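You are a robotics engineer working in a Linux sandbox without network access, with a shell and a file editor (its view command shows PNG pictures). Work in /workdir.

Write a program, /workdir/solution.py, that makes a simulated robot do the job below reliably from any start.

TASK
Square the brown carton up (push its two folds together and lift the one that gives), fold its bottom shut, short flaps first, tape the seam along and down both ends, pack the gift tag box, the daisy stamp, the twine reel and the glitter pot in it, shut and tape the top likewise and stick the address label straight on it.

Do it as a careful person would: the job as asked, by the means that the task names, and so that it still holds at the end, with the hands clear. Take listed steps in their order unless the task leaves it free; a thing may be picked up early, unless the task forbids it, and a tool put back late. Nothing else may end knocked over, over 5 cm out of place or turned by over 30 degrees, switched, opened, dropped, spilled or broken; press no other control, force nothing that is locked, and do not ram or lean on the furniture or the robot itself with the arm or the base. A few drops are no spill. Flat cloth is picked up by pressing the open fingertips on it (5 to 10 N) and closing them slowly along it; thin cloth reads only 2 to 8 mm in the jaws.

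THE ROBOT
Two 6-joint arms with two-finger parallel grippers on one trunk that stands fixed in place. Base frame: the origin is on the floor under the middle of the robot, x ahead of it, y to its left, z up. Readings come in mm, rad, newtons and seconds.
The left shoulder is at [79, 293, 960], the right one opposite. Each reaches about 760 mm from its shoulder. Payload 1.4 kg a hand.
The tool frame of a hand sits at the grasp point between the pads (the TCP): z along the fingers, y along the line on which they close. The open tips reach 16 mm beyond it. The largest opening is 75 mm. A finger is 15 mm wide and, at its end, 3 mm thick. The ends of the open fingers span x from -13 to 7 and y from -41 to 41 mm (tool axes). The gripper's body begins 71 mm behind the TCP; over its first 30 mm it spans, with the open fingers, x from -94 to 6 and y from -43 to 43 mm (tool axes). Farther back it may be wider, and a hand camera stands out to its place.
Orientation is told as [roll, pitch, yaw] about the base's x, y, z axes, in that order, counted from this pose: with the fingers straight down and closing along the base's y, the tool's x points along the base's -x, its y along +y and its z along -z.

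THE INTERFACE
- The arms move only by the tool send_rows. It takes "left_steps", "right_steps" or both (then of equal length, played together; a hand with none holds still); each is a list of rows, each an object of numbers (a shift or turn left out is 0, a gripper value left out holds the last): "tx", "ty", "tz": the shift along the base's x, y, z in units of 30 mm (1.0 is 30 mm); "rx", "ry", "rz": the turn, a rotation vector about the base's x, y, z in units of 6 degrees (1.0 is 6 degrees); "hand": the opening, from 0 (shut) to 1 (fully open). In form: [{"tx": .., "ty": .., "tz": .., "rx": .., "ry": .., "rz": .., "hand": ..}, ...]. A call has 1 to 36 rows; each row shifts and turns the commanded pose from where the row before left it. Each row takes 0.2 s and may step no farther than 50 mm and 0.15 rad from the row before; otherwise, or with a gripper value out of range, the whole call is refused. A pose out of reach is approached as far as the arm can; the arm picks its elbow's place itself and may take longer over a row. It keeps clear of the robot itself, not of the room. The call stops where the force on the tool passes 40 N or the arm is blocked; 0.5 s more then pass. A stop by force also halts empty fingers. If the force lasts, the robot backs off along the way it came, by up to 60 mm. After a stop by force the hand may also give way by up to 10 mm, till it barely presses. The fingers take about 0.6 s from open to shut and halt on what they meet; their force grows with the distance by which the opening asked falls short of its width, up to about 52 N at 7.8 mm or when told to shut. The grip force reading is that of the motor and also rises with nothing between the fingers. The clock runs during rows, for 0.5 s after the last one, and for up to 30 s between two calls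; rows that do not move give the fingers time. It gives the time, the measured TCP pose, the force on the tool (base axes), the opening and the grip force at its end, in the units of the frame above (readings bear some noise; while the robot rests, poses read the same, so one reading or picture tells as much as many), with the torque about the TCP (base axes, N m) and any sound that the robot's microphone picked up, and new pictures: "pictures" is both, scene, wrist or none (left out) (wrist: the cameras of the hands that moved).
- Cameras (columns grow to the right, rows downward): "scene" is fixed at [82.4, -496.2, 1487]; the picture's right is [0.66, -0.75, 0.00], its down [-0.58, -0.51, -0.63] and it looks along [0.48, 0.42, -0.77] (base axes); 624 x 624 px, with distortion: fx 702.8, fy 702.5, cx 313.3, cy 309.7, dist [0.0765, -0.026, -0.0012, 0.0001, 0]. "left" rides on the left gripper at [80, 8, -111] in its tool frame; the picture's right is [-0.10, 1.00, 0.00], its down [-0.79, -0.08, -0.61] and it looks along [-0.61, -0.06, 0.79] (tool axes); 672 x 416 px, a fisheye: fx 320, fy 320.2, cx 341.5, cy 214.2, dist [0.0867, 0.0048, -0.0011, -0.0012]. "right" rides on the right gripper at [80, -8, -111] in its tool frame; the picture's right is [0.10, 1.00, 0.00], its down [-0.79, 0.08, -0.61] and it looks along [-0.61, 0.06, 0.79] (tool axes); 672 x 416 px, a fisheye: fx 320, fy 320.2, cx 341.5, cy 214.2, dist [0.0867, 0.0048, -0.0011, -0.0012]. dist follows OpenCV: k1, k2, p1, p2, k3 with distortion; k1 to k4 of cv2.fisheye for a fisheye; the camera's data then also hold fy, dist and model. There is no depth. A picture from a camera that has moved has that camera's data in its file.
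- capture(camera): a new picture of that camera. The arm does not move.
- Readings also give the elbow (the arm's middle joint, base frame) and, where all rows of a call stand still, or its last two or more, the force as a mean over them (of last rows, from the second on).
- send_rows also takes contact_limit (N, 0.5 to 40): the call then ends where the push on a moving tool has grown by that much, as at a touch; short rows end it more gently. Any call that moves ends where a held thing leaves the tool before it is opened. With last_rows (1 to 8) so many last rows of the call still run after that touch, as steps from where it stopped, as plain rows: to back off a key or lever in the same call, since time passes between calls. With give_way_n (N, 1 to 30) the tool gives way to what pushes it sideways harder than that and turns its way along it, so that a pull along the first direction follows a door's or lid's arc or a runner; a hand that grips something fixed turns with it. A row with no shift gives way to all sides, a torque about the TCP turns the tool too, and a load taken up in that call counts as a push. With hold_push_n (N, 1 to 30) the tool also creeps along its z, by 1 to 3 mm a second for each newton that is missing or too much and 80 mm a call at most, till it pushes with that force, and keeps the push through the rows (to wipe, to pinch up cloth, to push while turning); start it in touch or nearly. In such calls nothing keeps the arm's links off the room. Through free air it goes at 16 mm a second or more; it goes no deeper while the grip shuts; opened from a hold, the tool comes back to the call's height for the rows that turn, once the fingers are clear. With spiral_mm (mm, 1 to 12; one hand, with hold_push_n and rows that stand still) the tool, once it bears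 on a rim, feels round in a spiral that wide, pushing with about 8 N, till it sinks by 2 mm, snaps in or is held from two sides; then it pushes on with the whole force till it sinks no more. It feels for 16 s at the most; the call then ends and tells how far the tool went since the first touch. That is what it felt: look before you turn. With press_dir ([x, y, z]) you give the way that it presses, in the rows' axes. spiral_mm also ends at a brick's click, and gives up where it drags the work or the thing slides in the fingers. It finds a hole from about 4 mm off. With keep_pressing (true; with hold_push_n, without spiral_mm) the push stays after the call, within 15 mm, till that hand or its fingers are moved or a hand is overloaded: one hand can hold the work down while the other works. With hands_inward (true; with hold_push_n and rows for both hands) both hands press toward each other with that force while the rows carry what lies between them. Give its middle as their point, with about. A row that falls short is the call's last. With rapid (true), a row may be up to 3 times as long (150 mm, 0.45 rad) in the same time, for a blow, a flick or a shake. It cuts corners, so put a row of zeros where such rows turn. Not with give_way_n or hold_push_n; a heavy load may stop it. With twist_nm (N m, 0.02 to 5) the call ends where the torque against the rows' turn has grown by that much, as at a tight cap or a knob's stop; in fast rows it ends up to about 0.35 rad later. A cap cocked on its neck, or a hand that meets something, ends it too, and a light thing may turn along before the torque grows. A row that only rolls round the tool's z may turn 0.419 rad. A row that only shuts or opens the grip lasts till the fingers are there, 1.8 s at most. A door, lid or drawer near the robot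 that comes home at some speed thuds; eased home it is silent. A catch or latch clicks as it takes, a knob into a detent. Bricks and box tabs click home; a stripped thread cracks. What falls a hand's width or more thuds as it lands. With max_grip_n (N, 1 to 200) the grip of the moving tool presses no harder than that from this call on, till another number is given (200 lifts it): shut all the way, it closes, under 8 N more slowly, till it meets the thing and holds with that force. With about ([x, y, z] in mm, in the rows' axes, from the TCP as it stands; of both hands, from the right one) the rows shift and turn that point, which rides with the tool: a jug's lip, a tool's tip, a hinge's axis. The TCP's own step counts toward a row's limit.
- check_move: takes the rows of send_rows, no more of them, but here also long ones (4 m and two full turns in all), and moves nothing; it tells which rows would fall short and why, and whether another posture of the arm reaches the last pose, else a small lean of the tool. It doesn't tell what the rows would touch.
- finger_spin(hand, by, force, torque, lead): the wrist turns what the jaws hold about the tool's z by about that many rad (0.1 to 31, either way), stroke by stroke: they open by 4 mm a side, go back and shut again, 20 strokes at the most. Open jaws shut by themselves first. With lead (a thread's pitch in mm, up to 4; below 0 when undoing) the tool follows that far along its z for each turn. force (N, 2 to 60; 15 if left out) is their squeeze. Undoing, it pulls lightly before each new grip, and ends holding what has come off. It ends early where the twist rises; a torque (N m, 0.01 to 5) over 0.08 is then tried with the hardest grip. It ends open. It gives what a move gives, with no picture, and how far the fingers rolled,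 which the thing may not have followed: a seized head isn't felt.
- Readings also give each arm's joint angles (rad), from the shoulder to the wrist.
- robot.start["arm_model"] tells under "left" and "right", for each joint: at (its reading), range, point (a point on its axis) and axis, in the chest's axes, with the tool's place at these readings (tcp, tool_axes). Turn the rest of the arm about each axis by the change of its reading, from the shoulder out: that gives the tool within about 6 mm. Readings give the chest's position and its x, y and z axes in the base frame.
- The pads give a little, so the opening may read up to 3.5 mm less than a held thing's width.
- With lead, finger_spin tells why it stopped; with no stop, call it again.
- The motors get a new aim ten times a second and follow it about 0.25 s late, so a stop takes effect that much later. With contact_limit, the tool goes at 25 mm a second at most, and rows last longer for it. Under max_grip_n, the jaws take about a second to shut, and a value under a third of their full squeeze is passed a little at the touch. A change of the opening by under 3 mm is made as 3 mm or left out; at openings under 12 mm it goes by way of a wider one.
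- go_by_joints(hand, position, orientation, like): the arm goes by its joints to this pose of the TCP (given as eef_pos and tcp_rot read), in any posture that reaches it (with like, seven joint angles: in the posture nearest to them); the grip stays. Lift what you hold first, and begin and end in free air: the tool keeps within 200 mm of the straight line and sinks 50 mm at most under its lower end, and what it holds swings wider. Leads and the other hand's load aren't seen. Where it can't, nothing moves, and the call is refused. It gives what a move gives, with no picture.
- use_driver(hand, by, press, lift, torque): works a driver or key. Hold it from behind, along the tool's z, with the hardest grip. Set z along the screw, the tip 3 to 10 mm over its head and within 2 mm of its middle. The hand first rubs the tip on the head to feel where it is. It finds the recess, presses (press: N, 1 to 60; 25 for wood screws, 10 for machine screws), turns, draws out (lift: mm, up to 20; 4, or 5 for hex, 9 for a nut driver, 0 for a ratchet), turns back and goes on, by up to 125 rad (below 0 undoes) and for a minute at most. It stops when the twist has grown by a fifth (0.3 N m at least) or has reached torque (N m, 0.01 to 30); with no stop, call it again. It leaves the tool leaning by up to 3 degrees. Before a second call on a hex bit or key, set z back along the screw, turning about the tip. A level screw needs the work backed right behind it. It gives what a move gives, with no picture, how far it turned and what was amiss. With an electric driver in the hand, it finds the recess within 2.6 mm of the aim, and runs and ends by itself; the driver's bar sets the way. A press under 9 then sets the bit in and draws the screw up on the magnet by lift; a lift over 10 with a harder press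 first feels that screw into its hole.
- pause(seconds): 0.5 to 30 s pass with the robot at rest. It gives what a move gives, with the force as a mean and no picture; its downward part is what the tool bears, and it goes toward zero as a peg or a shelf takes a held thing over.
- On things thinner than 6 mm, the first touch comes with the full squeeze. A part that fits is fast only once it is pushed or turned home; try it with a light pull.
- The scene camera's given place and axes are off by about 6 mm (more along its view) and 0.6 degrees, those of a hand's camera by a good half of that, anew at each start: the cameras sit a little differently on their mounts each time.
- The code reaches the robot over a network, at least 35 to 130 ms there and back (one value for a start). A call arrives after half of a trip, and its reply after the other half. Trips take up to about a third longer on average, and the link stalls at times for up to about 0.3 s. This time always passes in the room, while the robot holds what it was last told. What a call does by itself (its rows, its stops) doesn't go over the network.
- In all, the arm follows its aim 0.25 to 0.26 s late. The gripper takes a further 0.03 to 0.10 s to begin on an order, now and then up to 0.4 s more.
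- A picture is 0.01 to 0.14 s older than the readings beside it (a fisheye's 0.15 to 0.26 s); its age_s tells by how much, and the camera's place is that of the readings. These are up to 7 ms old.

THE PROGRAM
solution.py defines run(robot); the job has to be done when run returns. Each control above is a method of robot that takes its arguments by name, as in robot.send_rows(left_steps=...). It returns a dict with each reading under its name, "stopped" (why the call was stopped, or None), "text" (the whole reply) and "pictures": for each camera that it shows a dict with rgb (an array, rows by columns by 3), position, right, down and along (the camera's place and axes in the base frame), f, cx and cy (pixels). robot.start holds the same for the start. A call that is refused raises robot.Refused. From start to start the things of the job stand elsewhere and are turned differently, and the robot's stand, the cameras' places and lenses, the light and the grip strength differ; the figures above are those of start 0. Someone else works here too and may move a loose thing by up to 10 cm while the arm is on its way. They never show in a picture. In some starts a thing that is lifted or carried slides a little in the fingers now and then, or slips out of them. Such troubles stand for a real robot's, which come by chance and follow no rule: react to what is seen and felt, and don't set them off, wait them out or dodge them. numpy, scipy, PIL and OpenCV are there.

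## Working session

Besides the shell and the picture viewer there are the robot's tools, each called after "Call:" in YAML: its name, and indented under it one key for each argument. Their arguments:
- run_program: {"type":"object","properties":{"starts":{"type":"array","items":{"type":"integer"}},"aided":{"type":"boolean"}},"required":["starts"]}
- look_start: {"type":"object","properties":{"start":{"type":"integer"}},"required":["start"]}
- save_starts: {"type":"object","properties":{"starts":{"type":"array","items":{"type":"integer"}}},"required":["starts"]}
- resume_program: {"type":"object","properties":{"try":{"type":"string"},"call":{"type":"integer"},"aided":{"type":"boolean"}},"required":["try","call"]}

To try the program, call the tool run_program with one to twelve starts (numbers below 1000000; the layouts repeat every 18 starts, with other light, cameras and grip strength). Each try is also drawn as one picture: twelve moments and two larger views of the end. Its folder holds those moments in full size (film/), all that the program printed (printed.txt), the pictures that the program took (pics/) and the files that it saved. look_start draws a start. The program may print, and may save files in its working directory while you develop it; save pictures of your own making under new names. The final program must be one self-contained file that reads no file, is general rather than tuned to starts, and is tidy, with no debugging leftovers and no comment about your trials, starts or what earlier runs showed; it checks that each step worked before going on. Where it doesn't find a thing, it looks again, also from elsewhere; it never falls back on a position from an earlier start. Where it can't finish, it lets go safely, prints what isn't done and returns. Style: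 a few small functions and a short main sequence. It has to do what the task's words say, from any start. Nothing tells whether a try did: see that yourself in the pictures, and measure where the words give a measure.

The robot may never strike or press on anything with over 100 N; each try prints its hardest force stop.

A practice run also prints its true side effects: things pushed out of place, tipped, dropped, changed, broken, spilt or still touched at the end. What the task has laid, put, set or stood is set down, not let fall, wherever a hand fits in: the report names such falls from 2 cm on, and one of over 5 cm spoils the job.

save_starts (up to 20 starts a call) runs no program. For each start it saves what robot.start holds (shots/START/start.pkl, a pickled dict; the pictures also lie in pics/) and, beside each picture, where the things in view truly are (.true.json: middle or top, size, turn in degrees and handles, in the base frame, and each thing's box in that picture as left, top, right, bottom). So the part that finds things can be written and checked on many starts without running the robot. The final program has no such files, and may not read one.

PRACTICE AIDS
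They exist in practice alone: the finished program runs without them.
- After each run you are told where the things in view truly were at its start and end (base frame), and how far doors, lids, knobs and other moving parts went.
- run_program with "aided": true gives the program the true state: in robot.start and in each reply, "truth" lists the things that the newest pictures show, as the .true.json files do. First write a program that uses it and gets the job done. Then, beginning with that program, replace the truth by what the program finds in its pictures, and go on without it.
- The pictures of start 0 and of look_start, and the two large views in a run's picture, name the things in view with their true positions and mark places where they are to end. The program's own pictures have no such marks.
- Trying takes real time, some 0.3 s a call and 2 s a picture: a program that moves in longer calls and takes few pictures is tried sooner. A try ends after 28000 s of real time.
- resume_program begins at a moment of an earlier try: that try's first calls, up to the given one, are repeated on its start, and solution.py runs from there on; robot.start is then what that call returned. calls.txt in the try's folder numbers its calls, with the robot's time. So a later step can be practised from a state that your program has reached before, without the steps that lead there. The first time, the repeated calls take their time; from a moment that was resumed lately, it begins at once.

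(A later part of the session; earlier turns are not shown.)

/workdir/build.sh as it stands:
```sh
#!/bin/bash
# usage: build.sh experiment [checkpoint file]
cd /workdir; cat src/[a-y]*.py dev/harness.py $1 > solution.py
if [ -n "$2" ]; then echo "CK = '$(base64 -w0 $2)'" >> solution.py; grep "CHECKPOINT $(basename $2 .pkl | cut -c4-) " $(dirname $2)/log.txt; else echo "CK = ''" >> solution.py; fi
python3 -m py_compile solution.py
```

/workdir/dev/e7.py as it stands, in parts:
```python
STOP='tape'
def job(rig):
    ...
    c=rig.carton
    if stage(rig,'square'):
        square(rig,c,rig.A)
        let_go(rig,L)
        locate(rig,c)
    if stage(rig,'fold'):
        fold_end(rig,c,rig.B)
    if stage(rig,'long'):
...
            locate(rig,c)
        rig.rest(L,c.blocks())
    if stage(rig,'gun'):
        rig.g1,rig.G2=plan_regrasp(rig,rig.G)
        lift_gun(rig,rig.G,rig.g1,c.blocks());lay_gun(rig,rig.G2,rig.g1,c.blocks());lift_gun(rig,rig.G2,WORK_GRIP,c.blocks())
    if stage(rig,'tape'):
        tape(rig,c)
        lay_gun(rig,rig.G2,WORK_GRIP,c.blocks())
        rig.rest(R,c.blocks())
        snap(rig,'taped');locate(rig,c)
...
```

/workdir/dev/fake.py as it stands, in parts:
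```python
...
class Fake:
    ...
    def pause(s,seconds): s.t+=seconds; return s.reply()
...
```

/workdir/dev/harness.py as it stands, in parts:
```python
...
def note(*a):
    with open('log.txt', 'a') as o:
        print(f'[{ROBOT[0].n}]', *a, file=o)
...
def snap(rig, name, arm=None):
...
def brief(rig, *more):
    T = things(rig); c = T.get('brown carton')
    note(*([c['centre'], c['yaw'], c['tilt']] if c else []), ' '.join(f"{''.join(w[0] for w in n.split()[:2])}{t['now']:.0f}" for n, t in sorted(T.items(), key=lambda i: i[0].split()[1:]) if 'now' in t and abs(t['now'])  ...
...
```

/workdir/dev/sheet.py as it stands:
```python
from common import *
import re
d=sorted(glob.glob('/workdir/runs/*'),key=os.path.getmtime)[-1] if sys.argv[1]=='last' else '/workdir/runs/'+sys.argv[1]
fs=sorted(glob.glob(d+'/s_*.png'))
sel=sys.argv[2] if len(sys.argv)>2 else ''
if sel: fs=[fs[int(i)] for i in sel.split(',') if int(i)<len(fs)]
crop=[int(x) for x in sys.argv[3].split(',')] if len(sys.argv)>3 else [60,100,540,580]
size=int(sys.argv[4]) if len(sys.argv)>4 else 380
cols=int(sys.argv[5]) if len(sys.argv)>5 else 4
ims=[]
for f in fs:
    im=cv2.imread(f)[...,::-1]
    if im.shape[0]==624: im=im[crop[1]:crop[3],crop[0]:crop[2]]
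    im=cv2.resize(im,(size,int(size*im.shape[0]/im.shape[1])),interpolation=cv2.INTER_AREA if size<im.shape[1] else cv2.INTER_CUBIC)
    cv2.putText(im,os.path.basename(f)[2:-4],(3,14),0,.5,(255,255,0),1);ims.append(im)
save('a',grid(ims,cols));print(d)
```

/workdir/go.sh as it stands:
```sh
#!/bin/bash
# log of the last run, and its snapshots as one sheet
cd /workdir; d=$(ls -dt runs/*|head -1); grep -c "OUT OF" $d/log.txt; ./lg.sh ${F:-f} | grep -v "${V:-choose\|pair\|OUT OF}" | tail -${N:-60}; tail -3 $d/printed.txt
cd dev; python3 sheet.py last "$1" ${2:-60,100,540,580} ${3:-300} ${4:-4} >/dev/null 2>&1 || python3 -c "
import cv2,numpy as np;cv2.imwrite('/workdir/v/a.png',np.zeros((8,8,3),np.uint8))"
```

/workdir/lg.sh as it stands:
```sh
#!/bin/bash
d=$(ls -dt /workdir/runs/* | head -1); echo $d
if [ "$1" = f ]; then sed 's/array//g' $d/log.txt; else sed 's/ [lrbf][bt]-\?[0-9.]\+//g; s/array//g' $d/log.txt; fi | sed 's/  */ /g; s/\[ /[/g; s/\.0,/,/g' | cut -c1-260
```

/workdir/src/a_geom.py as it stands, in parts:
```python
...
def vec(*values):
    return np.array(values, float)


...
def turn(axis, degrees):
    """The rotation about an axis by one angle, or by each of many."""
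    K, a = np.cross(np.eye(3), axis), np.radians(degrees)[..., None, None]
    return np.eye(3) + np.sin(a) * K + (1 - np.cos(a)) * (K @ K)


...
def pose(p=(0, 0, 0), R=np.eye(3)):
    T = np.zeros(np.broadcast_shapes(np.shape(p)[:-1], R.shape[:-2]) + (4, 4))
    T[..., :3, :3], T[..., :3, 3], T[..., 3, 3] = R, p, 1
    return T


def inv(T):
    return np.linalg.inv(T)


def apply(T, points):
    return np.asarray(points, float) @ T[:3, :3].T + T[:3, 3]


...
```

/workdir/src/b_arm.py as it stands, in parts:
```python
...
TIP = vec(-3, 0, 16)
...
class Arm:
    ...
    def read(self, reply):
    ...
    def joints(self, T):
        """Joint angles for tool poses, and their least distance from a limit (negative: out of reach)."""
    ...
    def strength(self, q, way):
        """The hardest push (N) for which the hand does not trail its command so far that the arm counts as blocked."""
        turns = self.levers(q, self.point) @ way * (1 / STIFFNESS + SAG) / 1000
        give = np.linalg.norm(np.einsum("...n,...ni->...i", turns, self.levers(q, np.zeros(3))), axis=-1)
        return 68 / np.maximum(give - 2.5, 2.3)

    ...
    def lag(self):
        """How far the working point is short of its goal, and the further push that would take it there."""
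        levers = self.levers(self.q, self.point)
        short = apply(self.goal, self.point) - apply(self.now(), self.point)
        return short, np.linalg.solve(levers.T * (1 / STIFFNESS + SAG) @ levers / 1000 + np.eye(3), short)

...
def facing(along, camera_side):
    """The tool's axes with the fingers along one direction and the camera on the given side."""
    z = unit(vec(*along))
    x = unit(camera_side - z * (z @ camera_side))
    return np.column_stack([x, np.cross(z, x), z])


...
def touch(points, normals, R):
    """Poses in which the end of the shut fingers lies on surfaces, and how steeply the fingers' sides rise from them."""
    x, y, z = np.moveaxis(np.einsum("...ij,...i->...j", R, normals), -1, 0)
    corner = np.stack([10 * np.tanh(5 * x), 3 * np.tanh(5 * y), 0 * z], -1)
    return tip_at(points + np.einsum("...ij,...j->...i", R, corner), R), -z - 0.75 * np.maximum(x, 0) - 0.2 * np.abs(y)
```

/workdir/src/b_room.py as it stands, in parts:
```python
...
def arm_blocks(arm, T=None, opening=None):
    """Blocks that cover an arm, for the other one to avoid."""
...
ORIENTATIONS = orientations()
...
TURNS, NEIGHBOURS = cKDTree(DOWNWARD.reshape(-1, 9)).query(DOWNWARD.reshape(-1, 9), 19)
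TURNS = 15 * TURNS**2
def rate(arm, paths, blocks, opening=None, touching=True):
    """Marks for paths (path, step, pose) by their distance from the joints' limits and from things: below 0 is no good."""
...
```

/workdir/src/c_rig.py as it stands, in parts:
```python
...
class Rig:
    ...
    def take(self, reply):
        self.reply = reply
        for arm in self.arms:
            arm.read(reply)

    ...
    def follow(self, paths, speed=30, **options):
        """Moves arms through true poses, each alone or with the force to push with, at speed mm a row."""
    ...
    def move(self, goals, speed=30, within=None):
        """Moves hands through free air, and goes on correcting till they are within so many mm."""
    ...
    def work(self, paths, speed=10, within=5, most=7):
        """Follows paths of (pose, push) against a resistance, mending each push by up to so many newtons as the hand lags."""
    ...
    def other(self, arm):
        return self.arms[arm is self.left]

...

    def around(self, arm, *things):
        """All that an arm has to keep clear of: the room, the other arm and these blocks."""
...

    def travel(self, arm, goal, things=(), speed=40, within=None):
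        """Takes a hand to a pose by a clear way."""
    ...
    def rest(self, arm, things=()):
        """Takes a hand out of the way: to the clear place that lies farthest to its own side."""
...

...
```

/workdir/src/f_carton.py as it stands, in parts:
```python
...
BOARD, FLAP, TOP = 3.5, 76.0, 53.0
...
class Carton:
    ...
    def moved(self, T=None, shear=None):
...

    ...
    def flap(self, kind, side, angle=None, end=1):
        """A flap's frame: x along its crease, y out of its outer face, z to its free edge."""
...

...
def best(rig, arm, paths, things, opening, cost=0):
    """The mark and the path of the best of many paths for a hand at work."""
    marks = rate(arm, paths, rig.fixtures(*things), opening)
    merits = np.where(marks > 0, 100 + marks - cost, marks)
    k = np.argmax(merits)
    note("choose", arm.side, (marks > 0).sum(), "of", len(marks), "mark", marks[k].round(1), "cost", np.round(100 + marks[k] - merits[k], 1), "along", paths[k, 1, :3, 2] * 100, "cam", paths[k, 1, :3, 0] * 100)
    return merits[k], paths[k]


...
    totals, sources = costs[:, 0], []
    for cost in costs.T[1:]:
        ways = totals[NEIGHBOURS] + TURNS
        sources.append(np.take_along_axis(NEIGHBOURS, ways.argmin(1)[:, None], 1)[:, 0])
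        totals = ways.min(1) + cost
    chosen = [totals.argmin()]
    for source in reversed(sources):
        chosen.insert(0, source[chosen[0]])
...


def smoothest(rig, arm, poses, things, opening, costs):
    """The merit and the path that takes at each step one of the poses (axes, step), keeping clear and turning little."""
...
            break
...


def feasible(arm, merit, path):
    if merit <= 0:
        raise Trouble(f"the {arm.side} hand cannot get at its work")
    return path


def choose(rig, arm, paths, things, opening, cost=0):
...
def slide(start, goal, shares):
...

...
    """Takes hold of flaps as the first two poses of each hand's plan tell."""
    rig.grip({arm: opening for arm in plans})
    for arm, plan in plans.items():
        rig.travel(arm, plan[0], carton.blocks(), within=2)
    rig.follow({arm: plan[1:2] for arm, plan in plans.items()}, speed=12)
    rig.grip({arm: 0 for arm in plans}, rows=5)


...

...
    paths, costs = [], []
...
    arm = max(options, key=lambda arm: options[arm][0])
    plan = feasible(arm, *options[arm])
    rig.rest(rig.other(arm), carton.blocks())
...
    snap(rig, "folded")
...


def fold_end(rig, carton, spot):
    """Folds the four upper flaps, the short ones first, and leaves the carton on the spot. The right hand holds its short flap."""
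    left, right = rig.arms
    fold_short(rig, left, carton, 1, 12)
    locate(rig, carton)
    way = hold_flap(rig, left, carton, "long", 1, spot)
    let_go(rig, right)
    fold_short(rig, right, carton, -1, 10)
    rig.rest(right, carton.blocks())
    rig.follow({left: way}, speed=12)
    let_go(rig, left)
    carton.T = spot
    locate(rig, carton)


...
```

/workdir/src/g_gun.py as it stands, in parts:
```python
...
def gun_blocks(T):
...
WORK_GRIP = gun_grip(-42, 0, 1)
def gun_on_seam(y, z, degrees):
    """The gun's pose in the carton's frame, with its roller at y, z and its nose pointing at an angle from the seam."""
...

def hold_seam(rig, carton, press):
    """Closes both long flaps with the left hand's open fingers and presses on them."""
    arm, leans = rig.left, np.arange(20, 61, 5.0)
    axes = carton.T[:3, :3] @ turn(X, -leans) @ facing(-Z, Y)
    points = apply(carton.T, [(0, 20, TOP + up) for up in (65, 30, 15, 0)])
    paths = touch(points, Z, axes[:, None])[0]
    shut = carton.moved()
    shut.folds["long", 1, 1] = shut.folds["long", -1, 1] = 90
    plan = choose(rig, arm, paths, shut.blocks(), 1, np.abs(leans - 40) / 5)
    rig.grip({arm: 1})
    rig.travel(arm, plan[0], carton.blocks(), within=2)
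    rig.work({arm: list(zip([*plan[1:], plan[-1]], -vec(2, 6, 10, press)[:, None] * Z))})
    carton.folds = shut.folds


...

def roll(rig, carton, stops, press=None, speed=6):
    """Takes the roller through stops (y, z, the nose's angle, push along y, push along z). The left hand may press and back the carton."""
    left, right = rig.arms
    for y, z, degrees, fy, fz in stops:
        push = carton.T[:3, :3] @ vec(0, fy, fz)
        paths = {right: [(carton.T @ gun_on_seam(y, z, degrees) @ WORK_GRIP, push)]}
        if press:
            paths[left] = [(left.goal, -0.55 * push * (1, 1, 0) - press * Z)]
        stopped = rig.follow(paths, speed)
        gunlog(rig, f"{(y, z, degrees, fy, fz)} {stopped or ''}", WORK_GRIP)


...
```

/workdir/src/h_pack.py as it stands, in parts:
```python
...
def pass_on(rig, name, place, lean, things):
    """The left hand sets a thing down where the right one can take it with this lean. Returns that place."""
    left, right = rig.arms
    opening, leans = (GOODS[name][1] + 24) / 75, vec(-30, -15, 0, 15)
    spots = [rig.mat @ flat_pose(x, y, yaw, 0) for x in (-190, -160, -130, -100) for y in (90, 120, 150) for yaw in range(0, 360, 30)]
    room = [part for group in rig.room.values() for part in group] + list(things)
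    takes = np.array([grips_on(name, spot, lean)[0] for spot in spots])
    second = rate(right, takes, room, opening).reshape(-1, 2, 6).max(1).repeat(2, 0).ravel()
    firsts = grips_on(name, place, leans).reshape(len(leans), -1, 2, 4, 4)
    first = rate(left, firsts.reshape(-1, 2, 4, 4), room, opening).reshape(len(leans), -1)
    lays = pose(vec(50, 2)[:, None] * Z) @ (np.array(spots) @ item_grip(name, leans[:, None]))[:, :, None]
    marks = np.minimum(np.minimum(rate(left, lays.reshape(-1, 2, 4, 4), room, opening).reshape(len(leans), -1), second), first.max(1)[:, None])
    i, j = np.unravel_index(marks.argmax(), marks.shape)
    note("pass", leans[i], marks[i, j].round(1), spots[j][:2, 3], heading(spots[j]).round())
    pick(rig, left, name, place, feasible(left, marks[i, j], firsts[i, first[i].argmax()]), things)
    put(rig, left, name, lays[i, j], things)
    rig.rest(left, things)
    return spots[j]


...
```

Call:
resume_program:
  try: "runs/058_start16"
  call: 104
  aided: true

```text
start 16: the program ran to its end; ended at 379 s after 138 calls; force stops 0; side effects: order gun is still touched; picture: runs/064_start16/film.png
truly, at the start (base frame, mm): brown carton middle [425.0, -140.0, 742.0], turned -90.0 degrees; gift tag box middle [422.0, 160.0, 758.0], turned -90.0 degrees; brown carton inside top [380.0, -140.0, 818.0], turned -90.0 degrees; daisy stamp middle [338.0, 83.0, 756.0], turned -90.0 degrees; twine reel middle [338.0, 167.0, 761.0], turned -90.0 degrees; glitter pot middle [422.0, 75.0, 761.0], turned -90.0 degrees; address label middle [579.0, 105.0, 815.0], turned -90.0 degrees; brown carton left bottom flap middle [340.0, -110.0, 748.0], turned to 0.0 degrees (shut 90.0, open 0.0); brown carton front bottom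 flap middle [336.0, -140.0, 742.0], turned to 0.0 degrees (shut 90.0, open 0.0); picking tray middle [380.0, 125.0, 746.0], turned -90.0 degrees; brown carton left wall middle [425.0, -110.0, 748.0], turned to 2.0 degrees (shut 90.0, open 0.0); brown carton back bottom flap middle [336.0, -290.0, 751.0], turned to 0.0 degrees (shut 90.0, open 0.0); brown carton left top flap middle [510.0, -110.0, 748.0], turned to 0.0 degrees (shut 90.0, open 0.0); brown carton back wall middle [425.0, -290.0, 751.0], turned to 178.0 degrees (shut 90.0, open 0.0); brown carton front top flap middle [514.0, -140.0, 742.0], turned to 0.0 degrees (shut 90.0, open 0.0); brown carton right bottom flap middle [340.0, -320.0, 744.0], turned to -0.0 degrees (shut 90.0, open 0.0)
truly, at the end (base frame, mm): brown carton middle [459.0, -144.0, 866.0], turned -34.0 degrees; gift tag box middle [422.0, 161.0, 758.0], turned -90.0 degrees; brown carton inside top [502.0, -80.0, 911.0], turned -34.0 degrees; daisy stamp middle [338.0, 84.0, 756.0], turned -90.0 degrees; twine reel middle [338.0, 168.0, 761.0], turned -90.0 degrees; glitter pot middle [422.0, 76.0, 761.0], turned -90.0 degrees; address label middle [579.0, 105.0, 815.0], turned -90.0 degrees; blue tape gun middle [418.0, -481.0, 794.0], turned 45.0 degrees; cream napkin middle [663.0, -731.0, 768.0], its own corners [[767.0, -683.0, 755.0], [766.0, -755.0, 745.0], [566.0, -799.0, 789.0], [631.0, -658.0, 745.0]], 28% lying open; linen tub middle [700.0, -720.0, 775.0], turned -90.0 degrees; picking tray middle [380.0, 127.0, 746.0], turned -90.0 degrees; brown carton front top flap middle [459.0, -144.0, 778.0], turned to -0.3 degrees (shut 90.0, open 0.0); brown carton left wall middle [417.0, -22.0, 866.0], turned to 87.4 degrees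 (shut 90.0, open 0.0); brown carton front bottom flap middle [460.0, -142.0, 955.0], turned to 3.9 degrees (shut 90.0, open 0.0); brown carton right top flap middle [593.0, -142.0, 782.0], turned to 0.8 degrees (shut 90.0, open 0.0); brown carton right wall middle [593.0, -142.0, 866.0], turned to 87.4 degrees (shut 90.0, open 0.0)
truly, parts that move: brown carton left bottom flap turns from 90 (shut) to 0 (open) degrees: 0 at the start, 0 to 145.1 on the way, 87.6 at the end; brown carton front bottom flap turns from 90 (shut) to 0 (open) degrees: 0 at the start, -3.6 to 13.5 on the way, 3.9 at the end; brown carton left wall turns from 90 (shut) to 0 (open) degrees: 2 at the start, 2 to 92.4 on the way, 87.4 at the end; brown carton back bottom flap turns from 90 (shut) to 0 (open) degrees: 0 at the start, -0.5 to 66.8 on the way, 37.1 at the end; brown carton left top flap turns from 90 (shut) to 0 (open) degrees: 0 at the start, -0.7 to 0.4 on the way, 0.4 at the end; brown carton back wall turns from 90 (shut) to 0 (open) degrees: 178 at the start, 87.6 to 178 on the way, 92.6 at the end; brown carton front top flap turns from 90 (shut) to 0 (open) degrees: 0 at the start, -0.4 to 1.3 on the way, -0.3 at the end; brown carton right bottom flap turns from 90 (shut) to 0 (open) degrees: -0 at the start, -0 to 146.4 on the way, 89.1 at the end
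```

```bash
cd /workdir && N=45 ./go.sh "" 100,60,560,520 330 3
```

```text
0
[105] CHECKPOINT fold t 0
[105] smooth left 14.2 [9.3 5.3 6.9 7.1 7.2 7.3 7.5 7.2 6.3 4.4 2.5 4.5 4.3] along [-6.3 -76.3 -64.3 5.9 -33.7 -94. ] cam [1. 94.2 -33.7]
[105] smooth left 19.1 [9.3 5.4 6.9 7.2 7.1 7.4 7.5 6.9 5.6 4. 1. 5.9 7.5] along [-6.3 -76.3 -64.3 5.9 -33.7 -94. ] cam [-49. 81. -32.1]
[105] smooth left 16.6 [9.9 5.7 7.3 7.6 7.3 7.5 7.8 7.4 6.7 5.8 4. 5.9 2.6] along [18.8 -74.3 -64.3 26.2 -22. -94. ] cam [-22.1 93.4 -28. ]
[111] [343, -122, 866.0] -79.0 90 lw86 l [0. -0.9 -0.2] [0.3 -0.8 -0.8] r [-4.1 -0. -8. ] [0. 2.2 -14.2]
[114] [344, -122, 866.0] -79.0 90 lb16 lw86 l [-3.5 0.7 -1.2] [0.8 -5. -1.3] r [-3.1 1.2 -3. ] [-0.2 5.9 -17. ]
[115] [344, -122, 866.0] -79.0 90 lb32 lw86 l [1.7 -3.2 3.4] [0.4 -4.6 -2.4] r [-3. 1.2 -2.8] [-0.3 5.8 -17.3]
[118] [343, -123, 867.0] -78.0 90 lb54 lw86 l [2.1 -1.8 6.1] [1.1 -7.2 -1.9] r [-3.7 0.7 -4.3] [-0.7 5.3 -17.1]
[121] [343, -122, 866.0] -78.0 90 lb64 fb-2 lw86 l [0.4 9.2 -7.7] [1.1 -4.5 -3. ] r [-4.7 0.3 -4.9] [-0.9 4.3 -16.4]
[124] [344, -122, 866.0] -79.0 90 lb76 fb-4 lw87 l [-2.5 7.6 -8.8] [1. -1.3 -5.8] r [-4.1 -0.1 -6.4] [-1. 3.1 -16. ]
[127] [345, -122, 866.0] -79.0 90 lb112 lw87 l [3.3 -7.1 12.4] [0.3 0.6 -3.9] r [-3.9 -0.7 -6.3] [-0.5 1.9 -16.5]
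[130] [345, -122, 866.0] -79.0 90 lb115 lw87 l [0.2 -1.4 -0. ] [0.2 0.5 -3.1] r [-4.4 -1.1 -5.7] [-0.4 0.6 -16.2]
[133] [345, -122, 866.0] -79.0 90 lb132 lw87 l [-0.6 -1.9 1.1] [-0.2 1.5 -1.1] r [-3.4 -0.7 -5.4] [-0.4 -0.2 -16. ]
[136] [345, -122, 866.0] -79.0 90 lb145 lw87 l [0.3 -0.2 -1. ] [0. 1.5 -2.9] r [-4.8 -0.4 -5.8] [-0.2 -0.7 -16.2]
[138] folded ([345, -122, 866.0], -79, 90) lb145 rb0 fb-1 bb-0 lt-1 ft0 lw87 rw87 bw93 | L [396.4 -48. 869.2] [-1.2 0. 1.1] R [446.3 -214.2 958. ] [-1.5 0.6 18.8]
[140] locate [412.9 -111.9 866. ] h 11.0 shear -2.7 moved 2.5 0.0 tilt 90
[151] smooth right 15.0 [6.9 4.9 6.3 6.9 7. 7.3 6.9 5. 4.6 4.3 3.8 3.4 6.9] along [18.8 74.3 -64.3 26.2 22. -94. ] cam [-45.7 -83. -32.1]
[151] smooth right 17.8 [8.4 5.2 6.4 6.7 6.1 6.9 6.7 6.7 5.1 5.7 4.2 5.7 6.5] along [31.6 80.6 -50. 43.3 25. -86.6] cam [-17.7 -91.9 -35.4]
[151] smooth right 22.4 [6.9 4.9 6.3 6.7 6.6 6.1 6.3 5.4 3.8 3.5 0.8 4.4 7.2] along [18.8 74.3 -64.3 5.4 16.5 -98.5] cam [-49.5 -85.2 -17. ]
[158] [347, -121, 866.0] -80.0 90 lb87 lw87 r [-0.2 -0.1 0.1] [0. 0. 0.1] l [0.2 1.7 -9.1] [1. -2.6 -11.9]
[161] [348, -121, 867.0] -80.0 90 rb12 lb87 bt2 lw87 r [0.3 0.7 0.9] [-0.5 3.6 -0.9] l [-0.7 2. -10.1] [2.5 -6.8 -14.9]
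[164] [350, -121, 866.0] -80.0 90 rb28 lb87 bt3 lw87 r [-3.2 2.7 1.5] [-1. 4.8 -2. ] l [-1.2 1.9 -10.3] [2.7 -6.8 -16.5]
[167] [350, -121, 866.0] -80.0 90 rb50 lb87 bt3 lw87 r [2.2 5.9 6. ] [-1.1 6.3 -1.4] l [-1.2 2.1 -9.5] [2.3 -5.9 -15.9]
[170] [356, -119, 866.0] -80.0 90 rb52 lb87 bt8 lw87 r [-3.9 15.8 -4. ] [0. 8.6 -4.5] l [-7.1 -0. -9.5] [1.3 -4.5 -14.6]
[173] [358, -118, 866.0] -79.0 90 rb56 lb87 bt9 lw88 r [-7.6 16.5 -17.2] [0.5 5.9 -8.9] l [-8.6 -2.3 -8.2] [-0.1 -3.7 -13.2]
[176] [363, -117, 866.0] -79.0 90 rb58 lb87 bt12 lw88 r [-13.8 15.6 -29.7] [0.9 2.9 -10.3] l [-12. -3.3 -8.1] [-1.4 -2.8 -11.8]
[179] [352, -128, 866.0] -79.0 90 rb121 lb87 lw91 r [2.2 -2.3 8.7] [0.4 0.1 -0.6] l [-0.6 -2.8 -8.7] [-1. -2.5 -12. ]
[182] [352, -128, 866.0] -79.0 90 rb128 lb87 lw91 r [-4.6 -2.2 -3.1] [-0.8 -2.3 1.3] l [-0.8 -2.8 -8.9] [-0. -2.3 -12.4]
[185] [352, -132, 867.0] -79.0 90 rb146 lb87 lw92 r [0.9 3.4 -3.4] [0.1 -2.3 -1.4] l [-0.3 -1.6 -9.1] [0.5 -1.8 -12.5]
[187] folded ([352, -132, 866.0], -79, 90) rb146 bb0 lb87 fb-1 rt1 ft1 rw92 bw88 lw92 | L [481.4 -59.2 970.1] [0.4 3.5 15.6] R [430. -179.9 870. ] [-2. 0. 2.7]
[194] locate [452. -127.5 866. ] h 50.0 shear -2.6 moved 4.3 1.3 tilt 90
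[194] CHECKPOINT long t 296.7
[194] smooth left 6.0 [9.1 6.5 7.4 8. 8.1 8. 7.5 6.4 7.7 10.2] along [31.6 -80.6 -50. 31.6 -80.6 -50. ] cam [-85.7 -1.8 -51.4]
[201] [409, -182, 866.0] -40.0 90 rb88 lb87 lw87 r [2.7 0.8 3.2] [0. 0. 0.] l [0.2 1.6 4.8] [0. 0. 0.]
[203] [407, -178, 866.0] -41.0 90 fb9 bb10 rb88 lb87 lw88 r [0.6 2. 1.7] [2.3 2.9 -0.4] l [-2.4 -4. 4.5] [-2.6 -2.7 -0.2]
[206] [437, -158, 866.0] -38.0 90 fb4 bb18 lb88 rb88 lw87 r [-7.5 -7.6 -9.8] [3.8 5.3 0. ] l [27.4 22.2 -5.4] [-4.5 -5.4 -1.1]
[209] [454, -153, 869.0] -33.0 91 fb5 bb26 lb88 rb88 bt3 lw87 r [-1.6 -4. -0.5] [1.7 1.6 -0.7] l [5.6 1.7 2.5] [-0.3 -0.1 -2.1]
[212] [457, -149, 871.0] -33.0 92 fb5 bb36 lb88 rb88 lw87 r [3.3 3.3 6. ] [0.9 1.1 0.1] l [-0.5 -2.3 0. ] [1. -0.8 -3.5]
[214] [461, -143, 874.0] -33.0 93 fb5 lb88 bb51 rb89 lw87 r [2.8 3.3 4.4] [0.9 1.1 -0.5] l [-4.1 -3.8 -1.9] [1.8 -1.7 -5. ]
[215] [463, -139, 875.0] -33.0 94 fb4 lb88 bb65 rb89 lw87 r [4. 1.4 2.5] [0.2 0.5 -1. ] l [-5.2 -3.1 -3.5] [2.4 -1.4 -5.8]
[217] folded ([464, -139, 875.0], -33, 94) fb4 lb88 bb67 rb89 ft-0 lt-1 lw87 bw93 rw87 | L [479.3 -113.8 928.6] [-0.2 0. 7.7] R [438.1 -135.5 923. ] [-1.3 -1.6 1.4]
[219] locate [495.8 -84.4 866. ] h 56.0 shear -2.6 moved 61.5 6.0 tilt 90
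[220] CHECKPOINT gun t 337.8
[220] regrasp [96, 96, 96, 96, 94, 94, 94, 93, 91, 91, 91, 90]
[242] CHECKPOINT tape t 378.9
```

View /workdir/v/a.png

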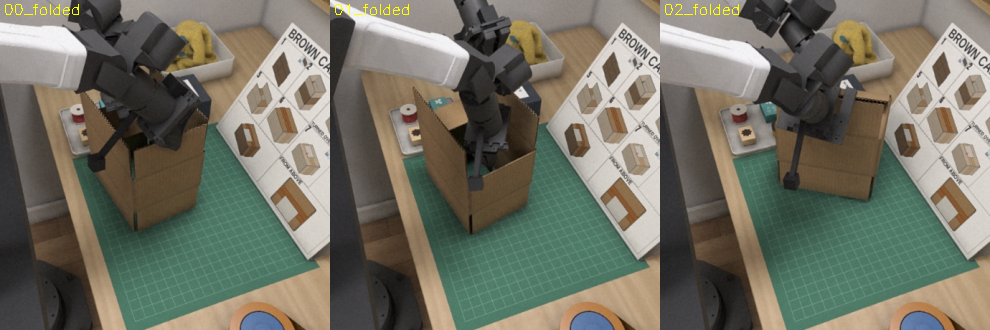

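```bash
cd /workdir && python3 - <<'EOF'
p='src/f_carton.py';s=open(p).read()
a=s.index('def smoothest');b=s.index('def feasible')
s=s[:a]+'''def cheapest(costs):
    """The total cost and the chain of neighbouring tool axes, one a step, that costs least."""
    totals, sources = costs[:, 0], []
    for cost in costs.T[1:]:
        ways = totals[NEIGHBOURS] + TURNS
        sources.append(np.take_along_axis(NEIGHBOURS, ways.argmin(1)[:, None], 1)[:, 0])
        totals = ways.min(1) + cost
    chosen = [totals.argmin()]
    for source in reversed(sources):
        chosen.insert(0, source[chosen[0]])
    return totals.min(), chosen


def smoothest(rig, arm, poses, things, opening, costs):
    """The merit and the path that takes at each step one of the poses (axes, step), keeping clear and turning little."""
    steps = np.arange(poses.shape[1])
    blocks = [[(T[k] if T.ndim > 2 else T, half) for T, half in rig.fixtures(*things)] for k in steps]
    marks = np.column_stack([rate(arm, poses[:, k:k + 1], blocks[k], opening) for k in steps])
    costs = costs + np.where(marks > 0, 10 / (np.abs(marks) + 0.5), 100 - marks)
    for _ in range(25):
        total, chosen = cheapest(costs)
        path = poses[chosen, steps]
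        cuts = [k for k in steps[1:] if chosen[k] != chosen[k - 1]
                and rate(arm, slide(poses[chosen[k - 1], k], path[k], (0.3, 0.7))[None], blocks[k], opening) < 0.7 * marks[chosen, steps][k - 1:k + 1].min()]
        if not cuts or total > 100:
            break
        for k in cuts:
            costs[chosen[k - 1:k + 1], (k - 1, k)] += 2
    note("smooth", arm.side, _, round(total, 1), marks[chosen, steps], "along", path[[1, -3], :3, 2].ravel() * 100, "cam", path[-3, :3, 0] * 100)
    return 100 - total - 30 * len(cuts), path


'''+s[b:]
s=s.replace("[part for group in rig.room.values() for part in group] + list(things)","rig.fixtures(*things)")
a=s.index('def fold_long');b=s.index('def fold_end')
s=s[:a]+'''def fold_long(rig, carton, side):
    """Pinches a long flap by one of its corners, bends it down and lets its crease set."""
    angles, folded = vec(0, 0, 0, 20, 40, 60, 74, 60, 46, 46, 46), carton.moved()
    folded.folds["long", side, 1] = angles
    paths, costs = [], []
    for end, yaw, roll in itertools.product((1, -1), range(30, 91, 10), (0, 180)):
        grip = pose((end * 92, 0, 63), turn(Y, end * yaw) @ turn(X, 180) @ turn(Z, roll))
        paths.append(carton.flap("long", side, angles) @ grip @ pose(-np.r_[45, np.zeros(9), 45][:, None] * Z))
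        costs.append(abs(yaw - 70) / 20)
    openings = np.r_[0.45, 0.45, np.zeros(7), 0.35, 0.35]
    options = {arm: best(rig, arm, np.array(paths), folded.blocks(but=[("long", side)]), openings, np.array(costs)) for arm in rig.arms}
    arm = max(options, key=lambda arm: options[arm][0])
    plan = feasible(arm, *options[arm])
    rig.rest(rig.other(arm), carton.blocks())
    pinch(rig, carton, {arm: plan}, 0.45)
    grip = inv(carton.flap("long", side, 0)) @ plan[1]
    arm.point = apply(inv(grip), (0, 0, 0))
    for angle in (0, 20, 40, 60, 80):
        rig.follow({arm: [(carton.flap("long", side, angle) @ grip, -6 * Z)]}, speed=12)
        brief(rig, arm.lag()[0])
    rig.take(rig.robot.pause(seconds=6))
    snap(rig, "folded")
    rig.follow({arm: [(plan[-4], -4 * Z), plan[-3]]}, speed=12)
    arm.point = TIP
    rig.grip({arm: 0.35})
    rig.move({arm: plan[-1]}, speed=12, within=6)
    carton.folds["long", side, 1] = 46


'''+s[b:]
s=s.replace('''def pinch(rig, carton, plans):''','''def pinch(rig, carton, plans, opening=0.5):''').replace("rig.grip({arm: 0.5 for arm in plans})","rig.grip({arm: opening for arm in plans})")
open(p,'w').write(s)
p='src/c_rig.py';s=open(p).read()
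s=s.replace('''    def around(self, arm, *things):
        """All that an arm has to keep clear of: the room, the other arm and these blocks."""
        return [part for group in self.room.values() for part in group] + arm_blocks(self.other(arm)) + list(things)
''','''    def fixtures(self, *things):
        """The blocks of the room, with these further ones."""
        return [part for group in self.room.values() for part in group] + list(things)

    def around(self, arm, *things):
        """All that an arm has to keep clear of: the room, the other arm and these blocks."""
        return self.fixtures(*arm_blocks(self.other(arm)), *things)
''')
open(p,'w').write(s)
p='dev/e7.py';s=open(p).read()
s=s.replace('''        fold_long(rig,c)
        locate(rig,c)
''','''        for side in (1,-1):
            fold_long(rig,c,side)
            locate(rig,c)
''')
open(p,'w').write(s)
EOF
sed -i 's/step(.long.,f,fold_long,rig,c)/step("long",f,fold_long,rig,c,1);fold_long(rig,c,-1)/' dev/d1.py; ./build.sh dev/e7.py runs/064_start16/ck_long.pkl
```

```text
[194] CHECKPOINT long t 296.7
```

Call:
resume_program:
  try: "runs/064_start16"
  call: 194
  aided: true

```text
start 16: the program ran to its end; ended at 401 s after 55 calls; force stops 0; side effects: order gun is still touched; picture: runs/065_start16/film.png
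truly, at the start (base frame, mm): brown carton middle [425.0, -140.0, 742.0], turned -90.0 degrees; gift tag box middle [422.0, 160.0, 758.0], turned -90.0 degrees; brown carton inside top [380.0, -140.0, 818.0], turned -90.0 degrees; daisy stamp middle [338.0, 83.0, 756.0], turned -90.0 degrees; twine reel middle [338.0, 167.0, 761.0], turned -90.0 degrees; glitter pot middle [422.0, 75.0, 761.0], turned -90.0 degrees; address label middle [579.0, 105.0, 815.0], turned -90.0 degrees; brown carton left bottom flap middle [340.0, -110.0, 748.0], turned to 0.0 degrees (shut 90.0, open 0.0); brown carton front bottom flap middle [336.0, -140.0, 742.0], turned to 0.0 degrees (shut 90.0, open 0.0); picking tray middle [380.0, 125.0, 746.0], turned -90.0 degrees; brown carton left wall middle [425.0, -110.0, 748.0], turned to 2.0 degrees (shut 90.0, open 0.0); brown carton back bottom flap middle [336.0, -290.0, 751.0], turned to 0.0 degrees (shut 90.0, open 0.0); brown carton left top flap middle [510.0, -110.0, 748.0], turned to 0.0 degrees (shut 90.0, open 0.0); brown carton back wall middle [425.0, -290.0, 751.0], turned to 178.0 degrees (shut 90.0, open 0.0); brown carton front top flap middle [514.0, -140.0, 742.0], turned to 0.0 degrees (shut 90.0, open 0.0); brown carton right bottom flap middle [340.0, -320.0, 744.0], turned to -0.0 degrees (shut 90.0, open 0.0)
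truly, at the end (base frame, mm): brown carton middle [406.0, -184.0, 866.0], turned -42.0 degrees; gift tag box middle [422.0, 161.0, 758.0], turned -90.0 degrees; brown carton inside top [456.0, -127.0, 911.0], turned -42.0 degrees; daisy stamp middle [338.0, 84.0, 756.0], turned -90.0 degrees; twine reel middle [338.0, 168.0, 761.0], turned -90.0 degrees; glitter pot middle [422.0, 76.0, 761.0], turned -90.0 degrees; address label middle [579.0, 105.0, 815.0], turned -90.0 degrees; blue tape gun middle [422.0, -483.0, 797.0], turned 44.0 degrees; cream napkin middle [663.0, -731.0, 768.0], its own corners [[767.0, -683.0, 755.0], [766.0, -755.0, 745.0], [566.0, -799.0, 789.0], [631.0, -658.0, 745.0]], 28% lying open; brown carton front top flap middle [406.0, -184.0, 778.0], turned to 0.3 degrees (shut 90.0, open 0.0); brown carton right top flap middle [538.0, -200.0, 782.0], turned to 0.8 degrees (shut 90.0, open 0.0); linen tub middle [700.0, -720.0, 775.0], turned -90.0 degrees; brown carton right wall middle [539.0, -200.0, 866.0], turned to 87.4 degrees (shut 90.0, open 0.0); picking tray middle [380.0, 126.0, 746.0], turned -90.0 degrees; brown carton right bottom flap middle [511.0, -173.0, 914.0], turned to 88.6 degrees (shut 90.0, open 0.0); brown carton front bottom flap middle [424.0, -164.0, 944.0], turned to 45.6 degrees (shut 90.0, open 0.0)
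truly, parts that move: brown carton left bottom flap turns from 90 (shut) to 0 (open) degrees: 0 at the start, 0 to 145.1 on the way, 88.6 at the end; brown carton front bottom flap turns from 90 (shut) to 0 (open) degrees: 0 at the start, -3.6 to 79.6 on the way, 45.6 at the end; brown carton left wall turns from 90 (shut) to 0 (open) degrees: 2 at the start, 2 to 92.4 on the way, 87.4 at the end; brown carton back bottom flap turns from 90 (shut) to 0 (open) degrees: 0 at the start, -0.5 to 80.5 on the way, 46 at the end; brown carton left top flap turns from 90 (shut) to 0 (open) degrees: 0 at the start, -0.7 to 0 on the way, -0.6 at the end; brown carton back wall turns from 90 (shut) to 0 (open) degrees: 178 at the start, 87.6 to 178 on the way, 92.6 at the end; brown carton front top flap turns from 90 (shut) to 0 (open) degrees: 0 at the start, -0.1 to 1.3 on the way, 0.3 at the end; brown carton right bottom flap turns from 90 (shut) to 0 (open) degrees: -0 at the start, -0 to 146.4 on the way, 88.6 at the end
```

```bash
cd /workdir && V=zzz N=45 ./go.sh "" 100,60,560,520 330 3
```

```text
0
/workdir/runs/065_start16
[195] CHECKPOINT long t 0
[195] choose left 2 of 28 mark 2.9 cost 0.5 along [75.4 -63.3 -17.4] cam [-13.3 11.2 -98.5]
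[195] choose right 0 of 28 mark -17.3 cost 100.0 along [58.7 -49.2 -64.3] cam [49.2 -41.3 76.6]
[202] [408, -182, 867.0] -40.0 90 lb87 rb88 lw87 [0.9 1.4 -2.3]
[203] [408, -182, 866.0] -40.0 90 lb87 bb18 rb88 lw87 [1.2 1.6 -1.8]
[204] [407, -182, 866.0] -40.0 90 lb87 bb39 rb88 lw88 [2.1 2.5 -1.9]
[205] [408, -182, 866.0] -40.0 90 lb87 bb60 rb89 lw88 [1.5 1.3 -0.7]
[206] [408, -181, 866.0] -41.0 90 lb89 bb80 rb90 lw88 [1.9 1.4 -0. ]
[208] folded ([408, -181, 866.0], -41, 90) lb89 bb80 fb-1 rb90 lt-1 bt1 ft0 lw88 bw92 | L [404.3 -71.1 928.6] [-1.6 3.1 8.9] R [172.5 -498.2 1013.1] [-0.4 0.4 1.4]
[212] locate [450.9 -128.4 866. ] h 49.0 shear -2.6 moved 1.4 1.0 tilt 90
[212] choose left 2 of 28 mark 2.9 cost 0.5 along [74.3 -64.6 -17.4] cam [-13.1 11.4 -98.5]
[212] choose right 0 of 28 mark -39.0 cost 100.0 along [74.3 -64.6 -17.4] cam [13.1 -11.4 98.5]
[218] [404, -185, 866.0] -42.0 90 lb87 bb46 rb89 lw87 [2.5 3.6 -5.2]
[219] [404, -185, 867.0] -42.0 90 lb88 fb18 bb46 rb88 lw88 [2.4 2.7 -6.3]
[220] [404, -185, 867.0] -42.0 90 lb88 fb39 bb46 rb89 lw87 [1.2 1.3 -4.6]
[221] [404, -185, 867.0] -42.0 90 lb89 fb59 bb46 rb89 lw87 [0.9 0.6 -3.5]
[222] [404, -185, 866.0] -41.0 90 lb89 fb79 bb46 rb89 lw87 [0.1 0.3 -3.6]
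[224] folded ([404, -185, 866.0], -41, 90) lb89 fb80 bb46 rb89 lt-1 ft1 bt0 lw87 bw93 | L [380.8 -87.8 930.9] [0.8 -1.2 8.4] R [173.2 -497.2 1013. ] [-0.5 -1. -0.3]
[228] locate [450.9 -131.4 866. ] h 48.0 shear -2.6 moved 2.9 1.0 tilt 90
[229] CHECKPOINT gun t 363.1
[229] regrasp [96, 96, 96, 96, 94, 94, 94, 93, 91, 91, 91, 90]
[249] CHECKPOINT tape t 401.4
```

View /workdir/v/a.png

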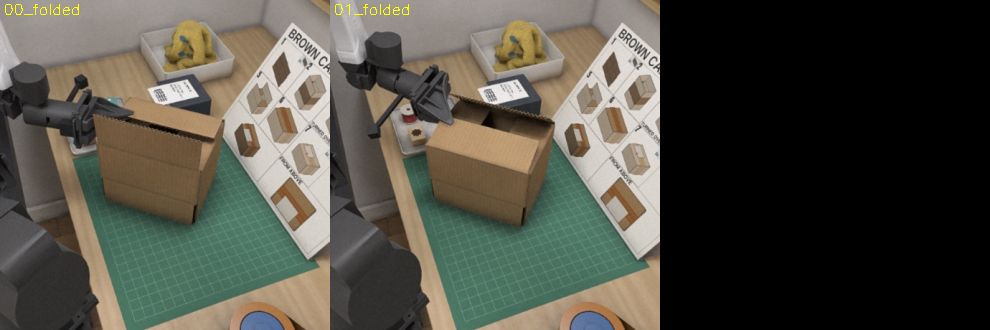

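```bash
cd /workdir && python3 - <<'EOF'
p='src/g_gun.py';s=open(p).read()
a=s.index('def hold_seam');b=s.index('def roll(')
s=s[:a]+'''def weakness(arm, T, press):
    """By how many newtons a hand in these poses falls short of pressing down so hard."""
    return np.maximum(press - arm.strength(arm.joints(T)[0], -Z), 0)


def hold_seam(rig, carton, press):
    """Closes both long flaps with the left hand's open fingers and presses on them."""
    arm = rig.left
    lean, y = vec(*itertools.product(range(10, 61, 5), (0, 20, 40))).T
    axes = carton.T[:3, :3] @ turn(X, -lean) @ facing(-Z, Y)
    points = apply(carton.T, y[:, None, None] * Y + (TOP + vec(70, 35, 15, 0))[:, None] * Z)
    paths = touch(points, Z, axes[:, None])[0]
    shut = carton.moved()
    shut.folds["long", 1, 1] = shut.folds["long", -1, 1] = 90
    plan = choose(rig, arm, paths, shut.blocks() + arm_blocks(rig.right), 1, weakness(arm, paths[:, -1], press) + y / 10)
    rig.grip({arm: 1})
    rig.travel(arm, plan[0], carton.blocks(), within=2)
    rig.work({arm: list(zip([*plan[1:], plan[-1]], -vec(2, 6, 10, press)[:, None] * Z))})
    carton.folds = shut.folds


def steady(rig, carton, stops, press):
    """Presses the left hand's fingertips on the taped top, clear of the gun's further way."""
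    arm, guns = rig.left, carton.T @ np.array([gun_on_seam(*stop[:3]) for stop in stops])
    things = [part for T in guns[::2] for part in gun_blocks(T) + arm_blocks(rig.right, T @ WORK_GRIP, 0.3)]
    places = vec(*itertools.product((0, 20, 40, 60), (-60, -30, 0, 30, 60), (TOP,)))
    axes = ORIENTATIONS[touch(Z, Z, ORIENTATIONS)[1] > 0.3]
    paths = touch(apply(carton.T, places[:, None, None] + vec(35, 0)[:, None] * Z), Z, axes[:, None])[0].reshape(-1, 2, 4, 4)
    costs = np.repeat(places[:, 0] / 9, len(axes)) + weakness(arm, paths[:, -1], press)
    plan = choose(rig, arm, paths, things + carton.blocks(), 0, costs)
    note("steady at", apply(inv(carton.T) @ plan[1], TIP), weakness(arm, plan[1], press))
    rig.grip({arm: 0})
    rig.travel(arm, plan[0], carton.blocks(), within=2)
    rig.work({arm: [(plan[1], -5 * Z), (plan[1], -press * Z)]})


'''+s[b:]
open(p,'w').write(s)
EOF
sed -i "s/STOP='tape'/STOP='tip'/" dev/e7.py; ./build.sh dev/e7.py runs/065_start16/ck_tape.pkl
```

```text
[249] CHECKPOINT tape t 401.4
```

Call:
resume_program:
  try: "runs/065_start16"
  call: 249
  aided: true

```text
start 16: the program ran to its end; ended at 523 s after 63 calls; force stops 0; side effects: none; picture: runs/066_start16/film.png
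truly, at the start (base frame, mm): brown carton middle [425.0, -140.0, 742.0], turned -90.0 degrees; gift tag box middle [422.0, 160.0, 758.0], turned -90.0 degrees; brown carton inside top [380.0, -140.0, 818.0], turned -90.0 degrees; daisy stamp middle [338.0, 83.0, 756.0], turned -90.0 degrees; twine reel middle [338.0, 167.0, 761.0], turned -90.0 degrees; glitter pot middle [422.0, 75.0, 761.0], turned -90.0 degrees; address label middle [579.0, 105.0, 815.0], turned -90.0 degrees; brown carton left bottom flap middle [340.0, -110.0, 748.0], turned to 0.0 degrees (shut 90.0, open 0.0); brown carton front bottom flap middle [336.0, -140.0, 742.0], turned to 0.0 degrees (shut 90.0, open 0.0); picking tray middle [380.0, 125.0, 746.0], turned -90.0 degrees; brown carton left wall middle [425.0, -110.0, 748.0], turned to 2.0 degrees (shut 90.0, open 0.0); brown carton back bottom flap middle [336.0, -290.0, 751.0], turned to 0.0 degrees (shut 90.0, open 0.0); brown carton left top flap middle [510.0, -110.0, 748.0], turned to 0.0 degrees (shut 90.0, open 0.0); brown carton back wall middle [425.0, -290.0, 751.0], turned to 178.0 degrees (shut 90.0, open 0.0); brown carton front top flap middle [514.0, -140.0, 742.0], turned to 0.0 degrees (shut 90.0, open 0.0); brown carton right bottom flap middle [340.0, -320.0, 744.0], turned to -0.0 degrees (shut 90.0, open 0.0)
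truly, at the end (base frame, mm): brown carton middle [290.0, -90.0, 866.0], turned -4.0 degrees; address label middle [579.0, 105.0, 815.0], turned -90.0 degrees; brown carton back wall middle [305.0, 62.0, 878.0], turned to 91.3 degrees (shut 90.0, open 0.0); brown carton back bottom flap middle [303.0, 29.0, 953.0], turned to 45.6 degrees (shut 90.0, open 0.0); picking tray middle [380.0, 146.0, 746.0], turned -97.0 degrees; brown carton back top flap middle [306.0, 69.0, 790.0], turned to 0.9 degrees (shut 90.0, open 0.0); brown carton left bottom flap middle [229.0, -13.0, 921.0], turned to 87.1 degrees (shut 90.0, open 0.0); blue tape gun middle [426.0, -483.0, 769.0], turned 45.0 degrees; brown carton right bottom flap middle [366.0, -22.0, 920.0], turned to 87.7 degrees (shut 90.0, open 0.0); brown carton left wall middle [191.0, -6.0, 872.0], turned to 88.7 degrees (shut 90.0, open 0.0); brown carton right wall middle [404.0, -22.0, 872.0], turned to 88.7 degrees (shut 90.0, open 0.0); brown carton front bottom flap middle [292.0, -74.0, 949.0], turned to 36.1 degrees (shut 90.0, open 0.0); brown carton left top flap middle [193.0, 1.0, 788.0], turned to 1.4 degrees (shut 90.0, open 0.0); brown carton right top flap middle [404.0, -15.0, 788.0], turned to 1.4 degrees (shut 90.0, open 0.0)
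truly, parts that move: brown carton left bottom flap turns from 90 (shut) to 0 (open) degrees: 0 at the start, 0 to 89.4 on the way, 87.1 at the end; brown carton front bottom flap turns from 90 (shut) to 0 (open) degrees: 0 at the start, -1.3 to 79.6 on the way, 36.1 at the end; brown carton left wall turns from 90 (shut) to 0 (open) degrees: 2 at the start, 2 to 92.4 on the way, 88.7 at the end; brown carton back bottom flap turns from 90 (shut) to 0 (open) degrees: 0 at the start, -0.2 to 80.5 on the way, 45.6 at the end; brown carton left top flap turns from 90 (shut) to 0 (open) degrees: 0 at the start, -0.6 to 1.5 on the way, 1.4 at the end; brown carton back wall turns from 90 (shut) to 0 (open) degrees: 178 at the start, 87.6 to 178 on the way, 91.3 at the end; brown carton front top flap turns from 90 (shut) to 0 (open) degrees: 0 at the start, -0.1 to 1.1 on the way, 0.9 at the end; brown carton right bottom flap turns from 90 (shut) to 0 (open) degrees: -0 at the start, -0 to 89.5 on the way, 87.7 at the end
```

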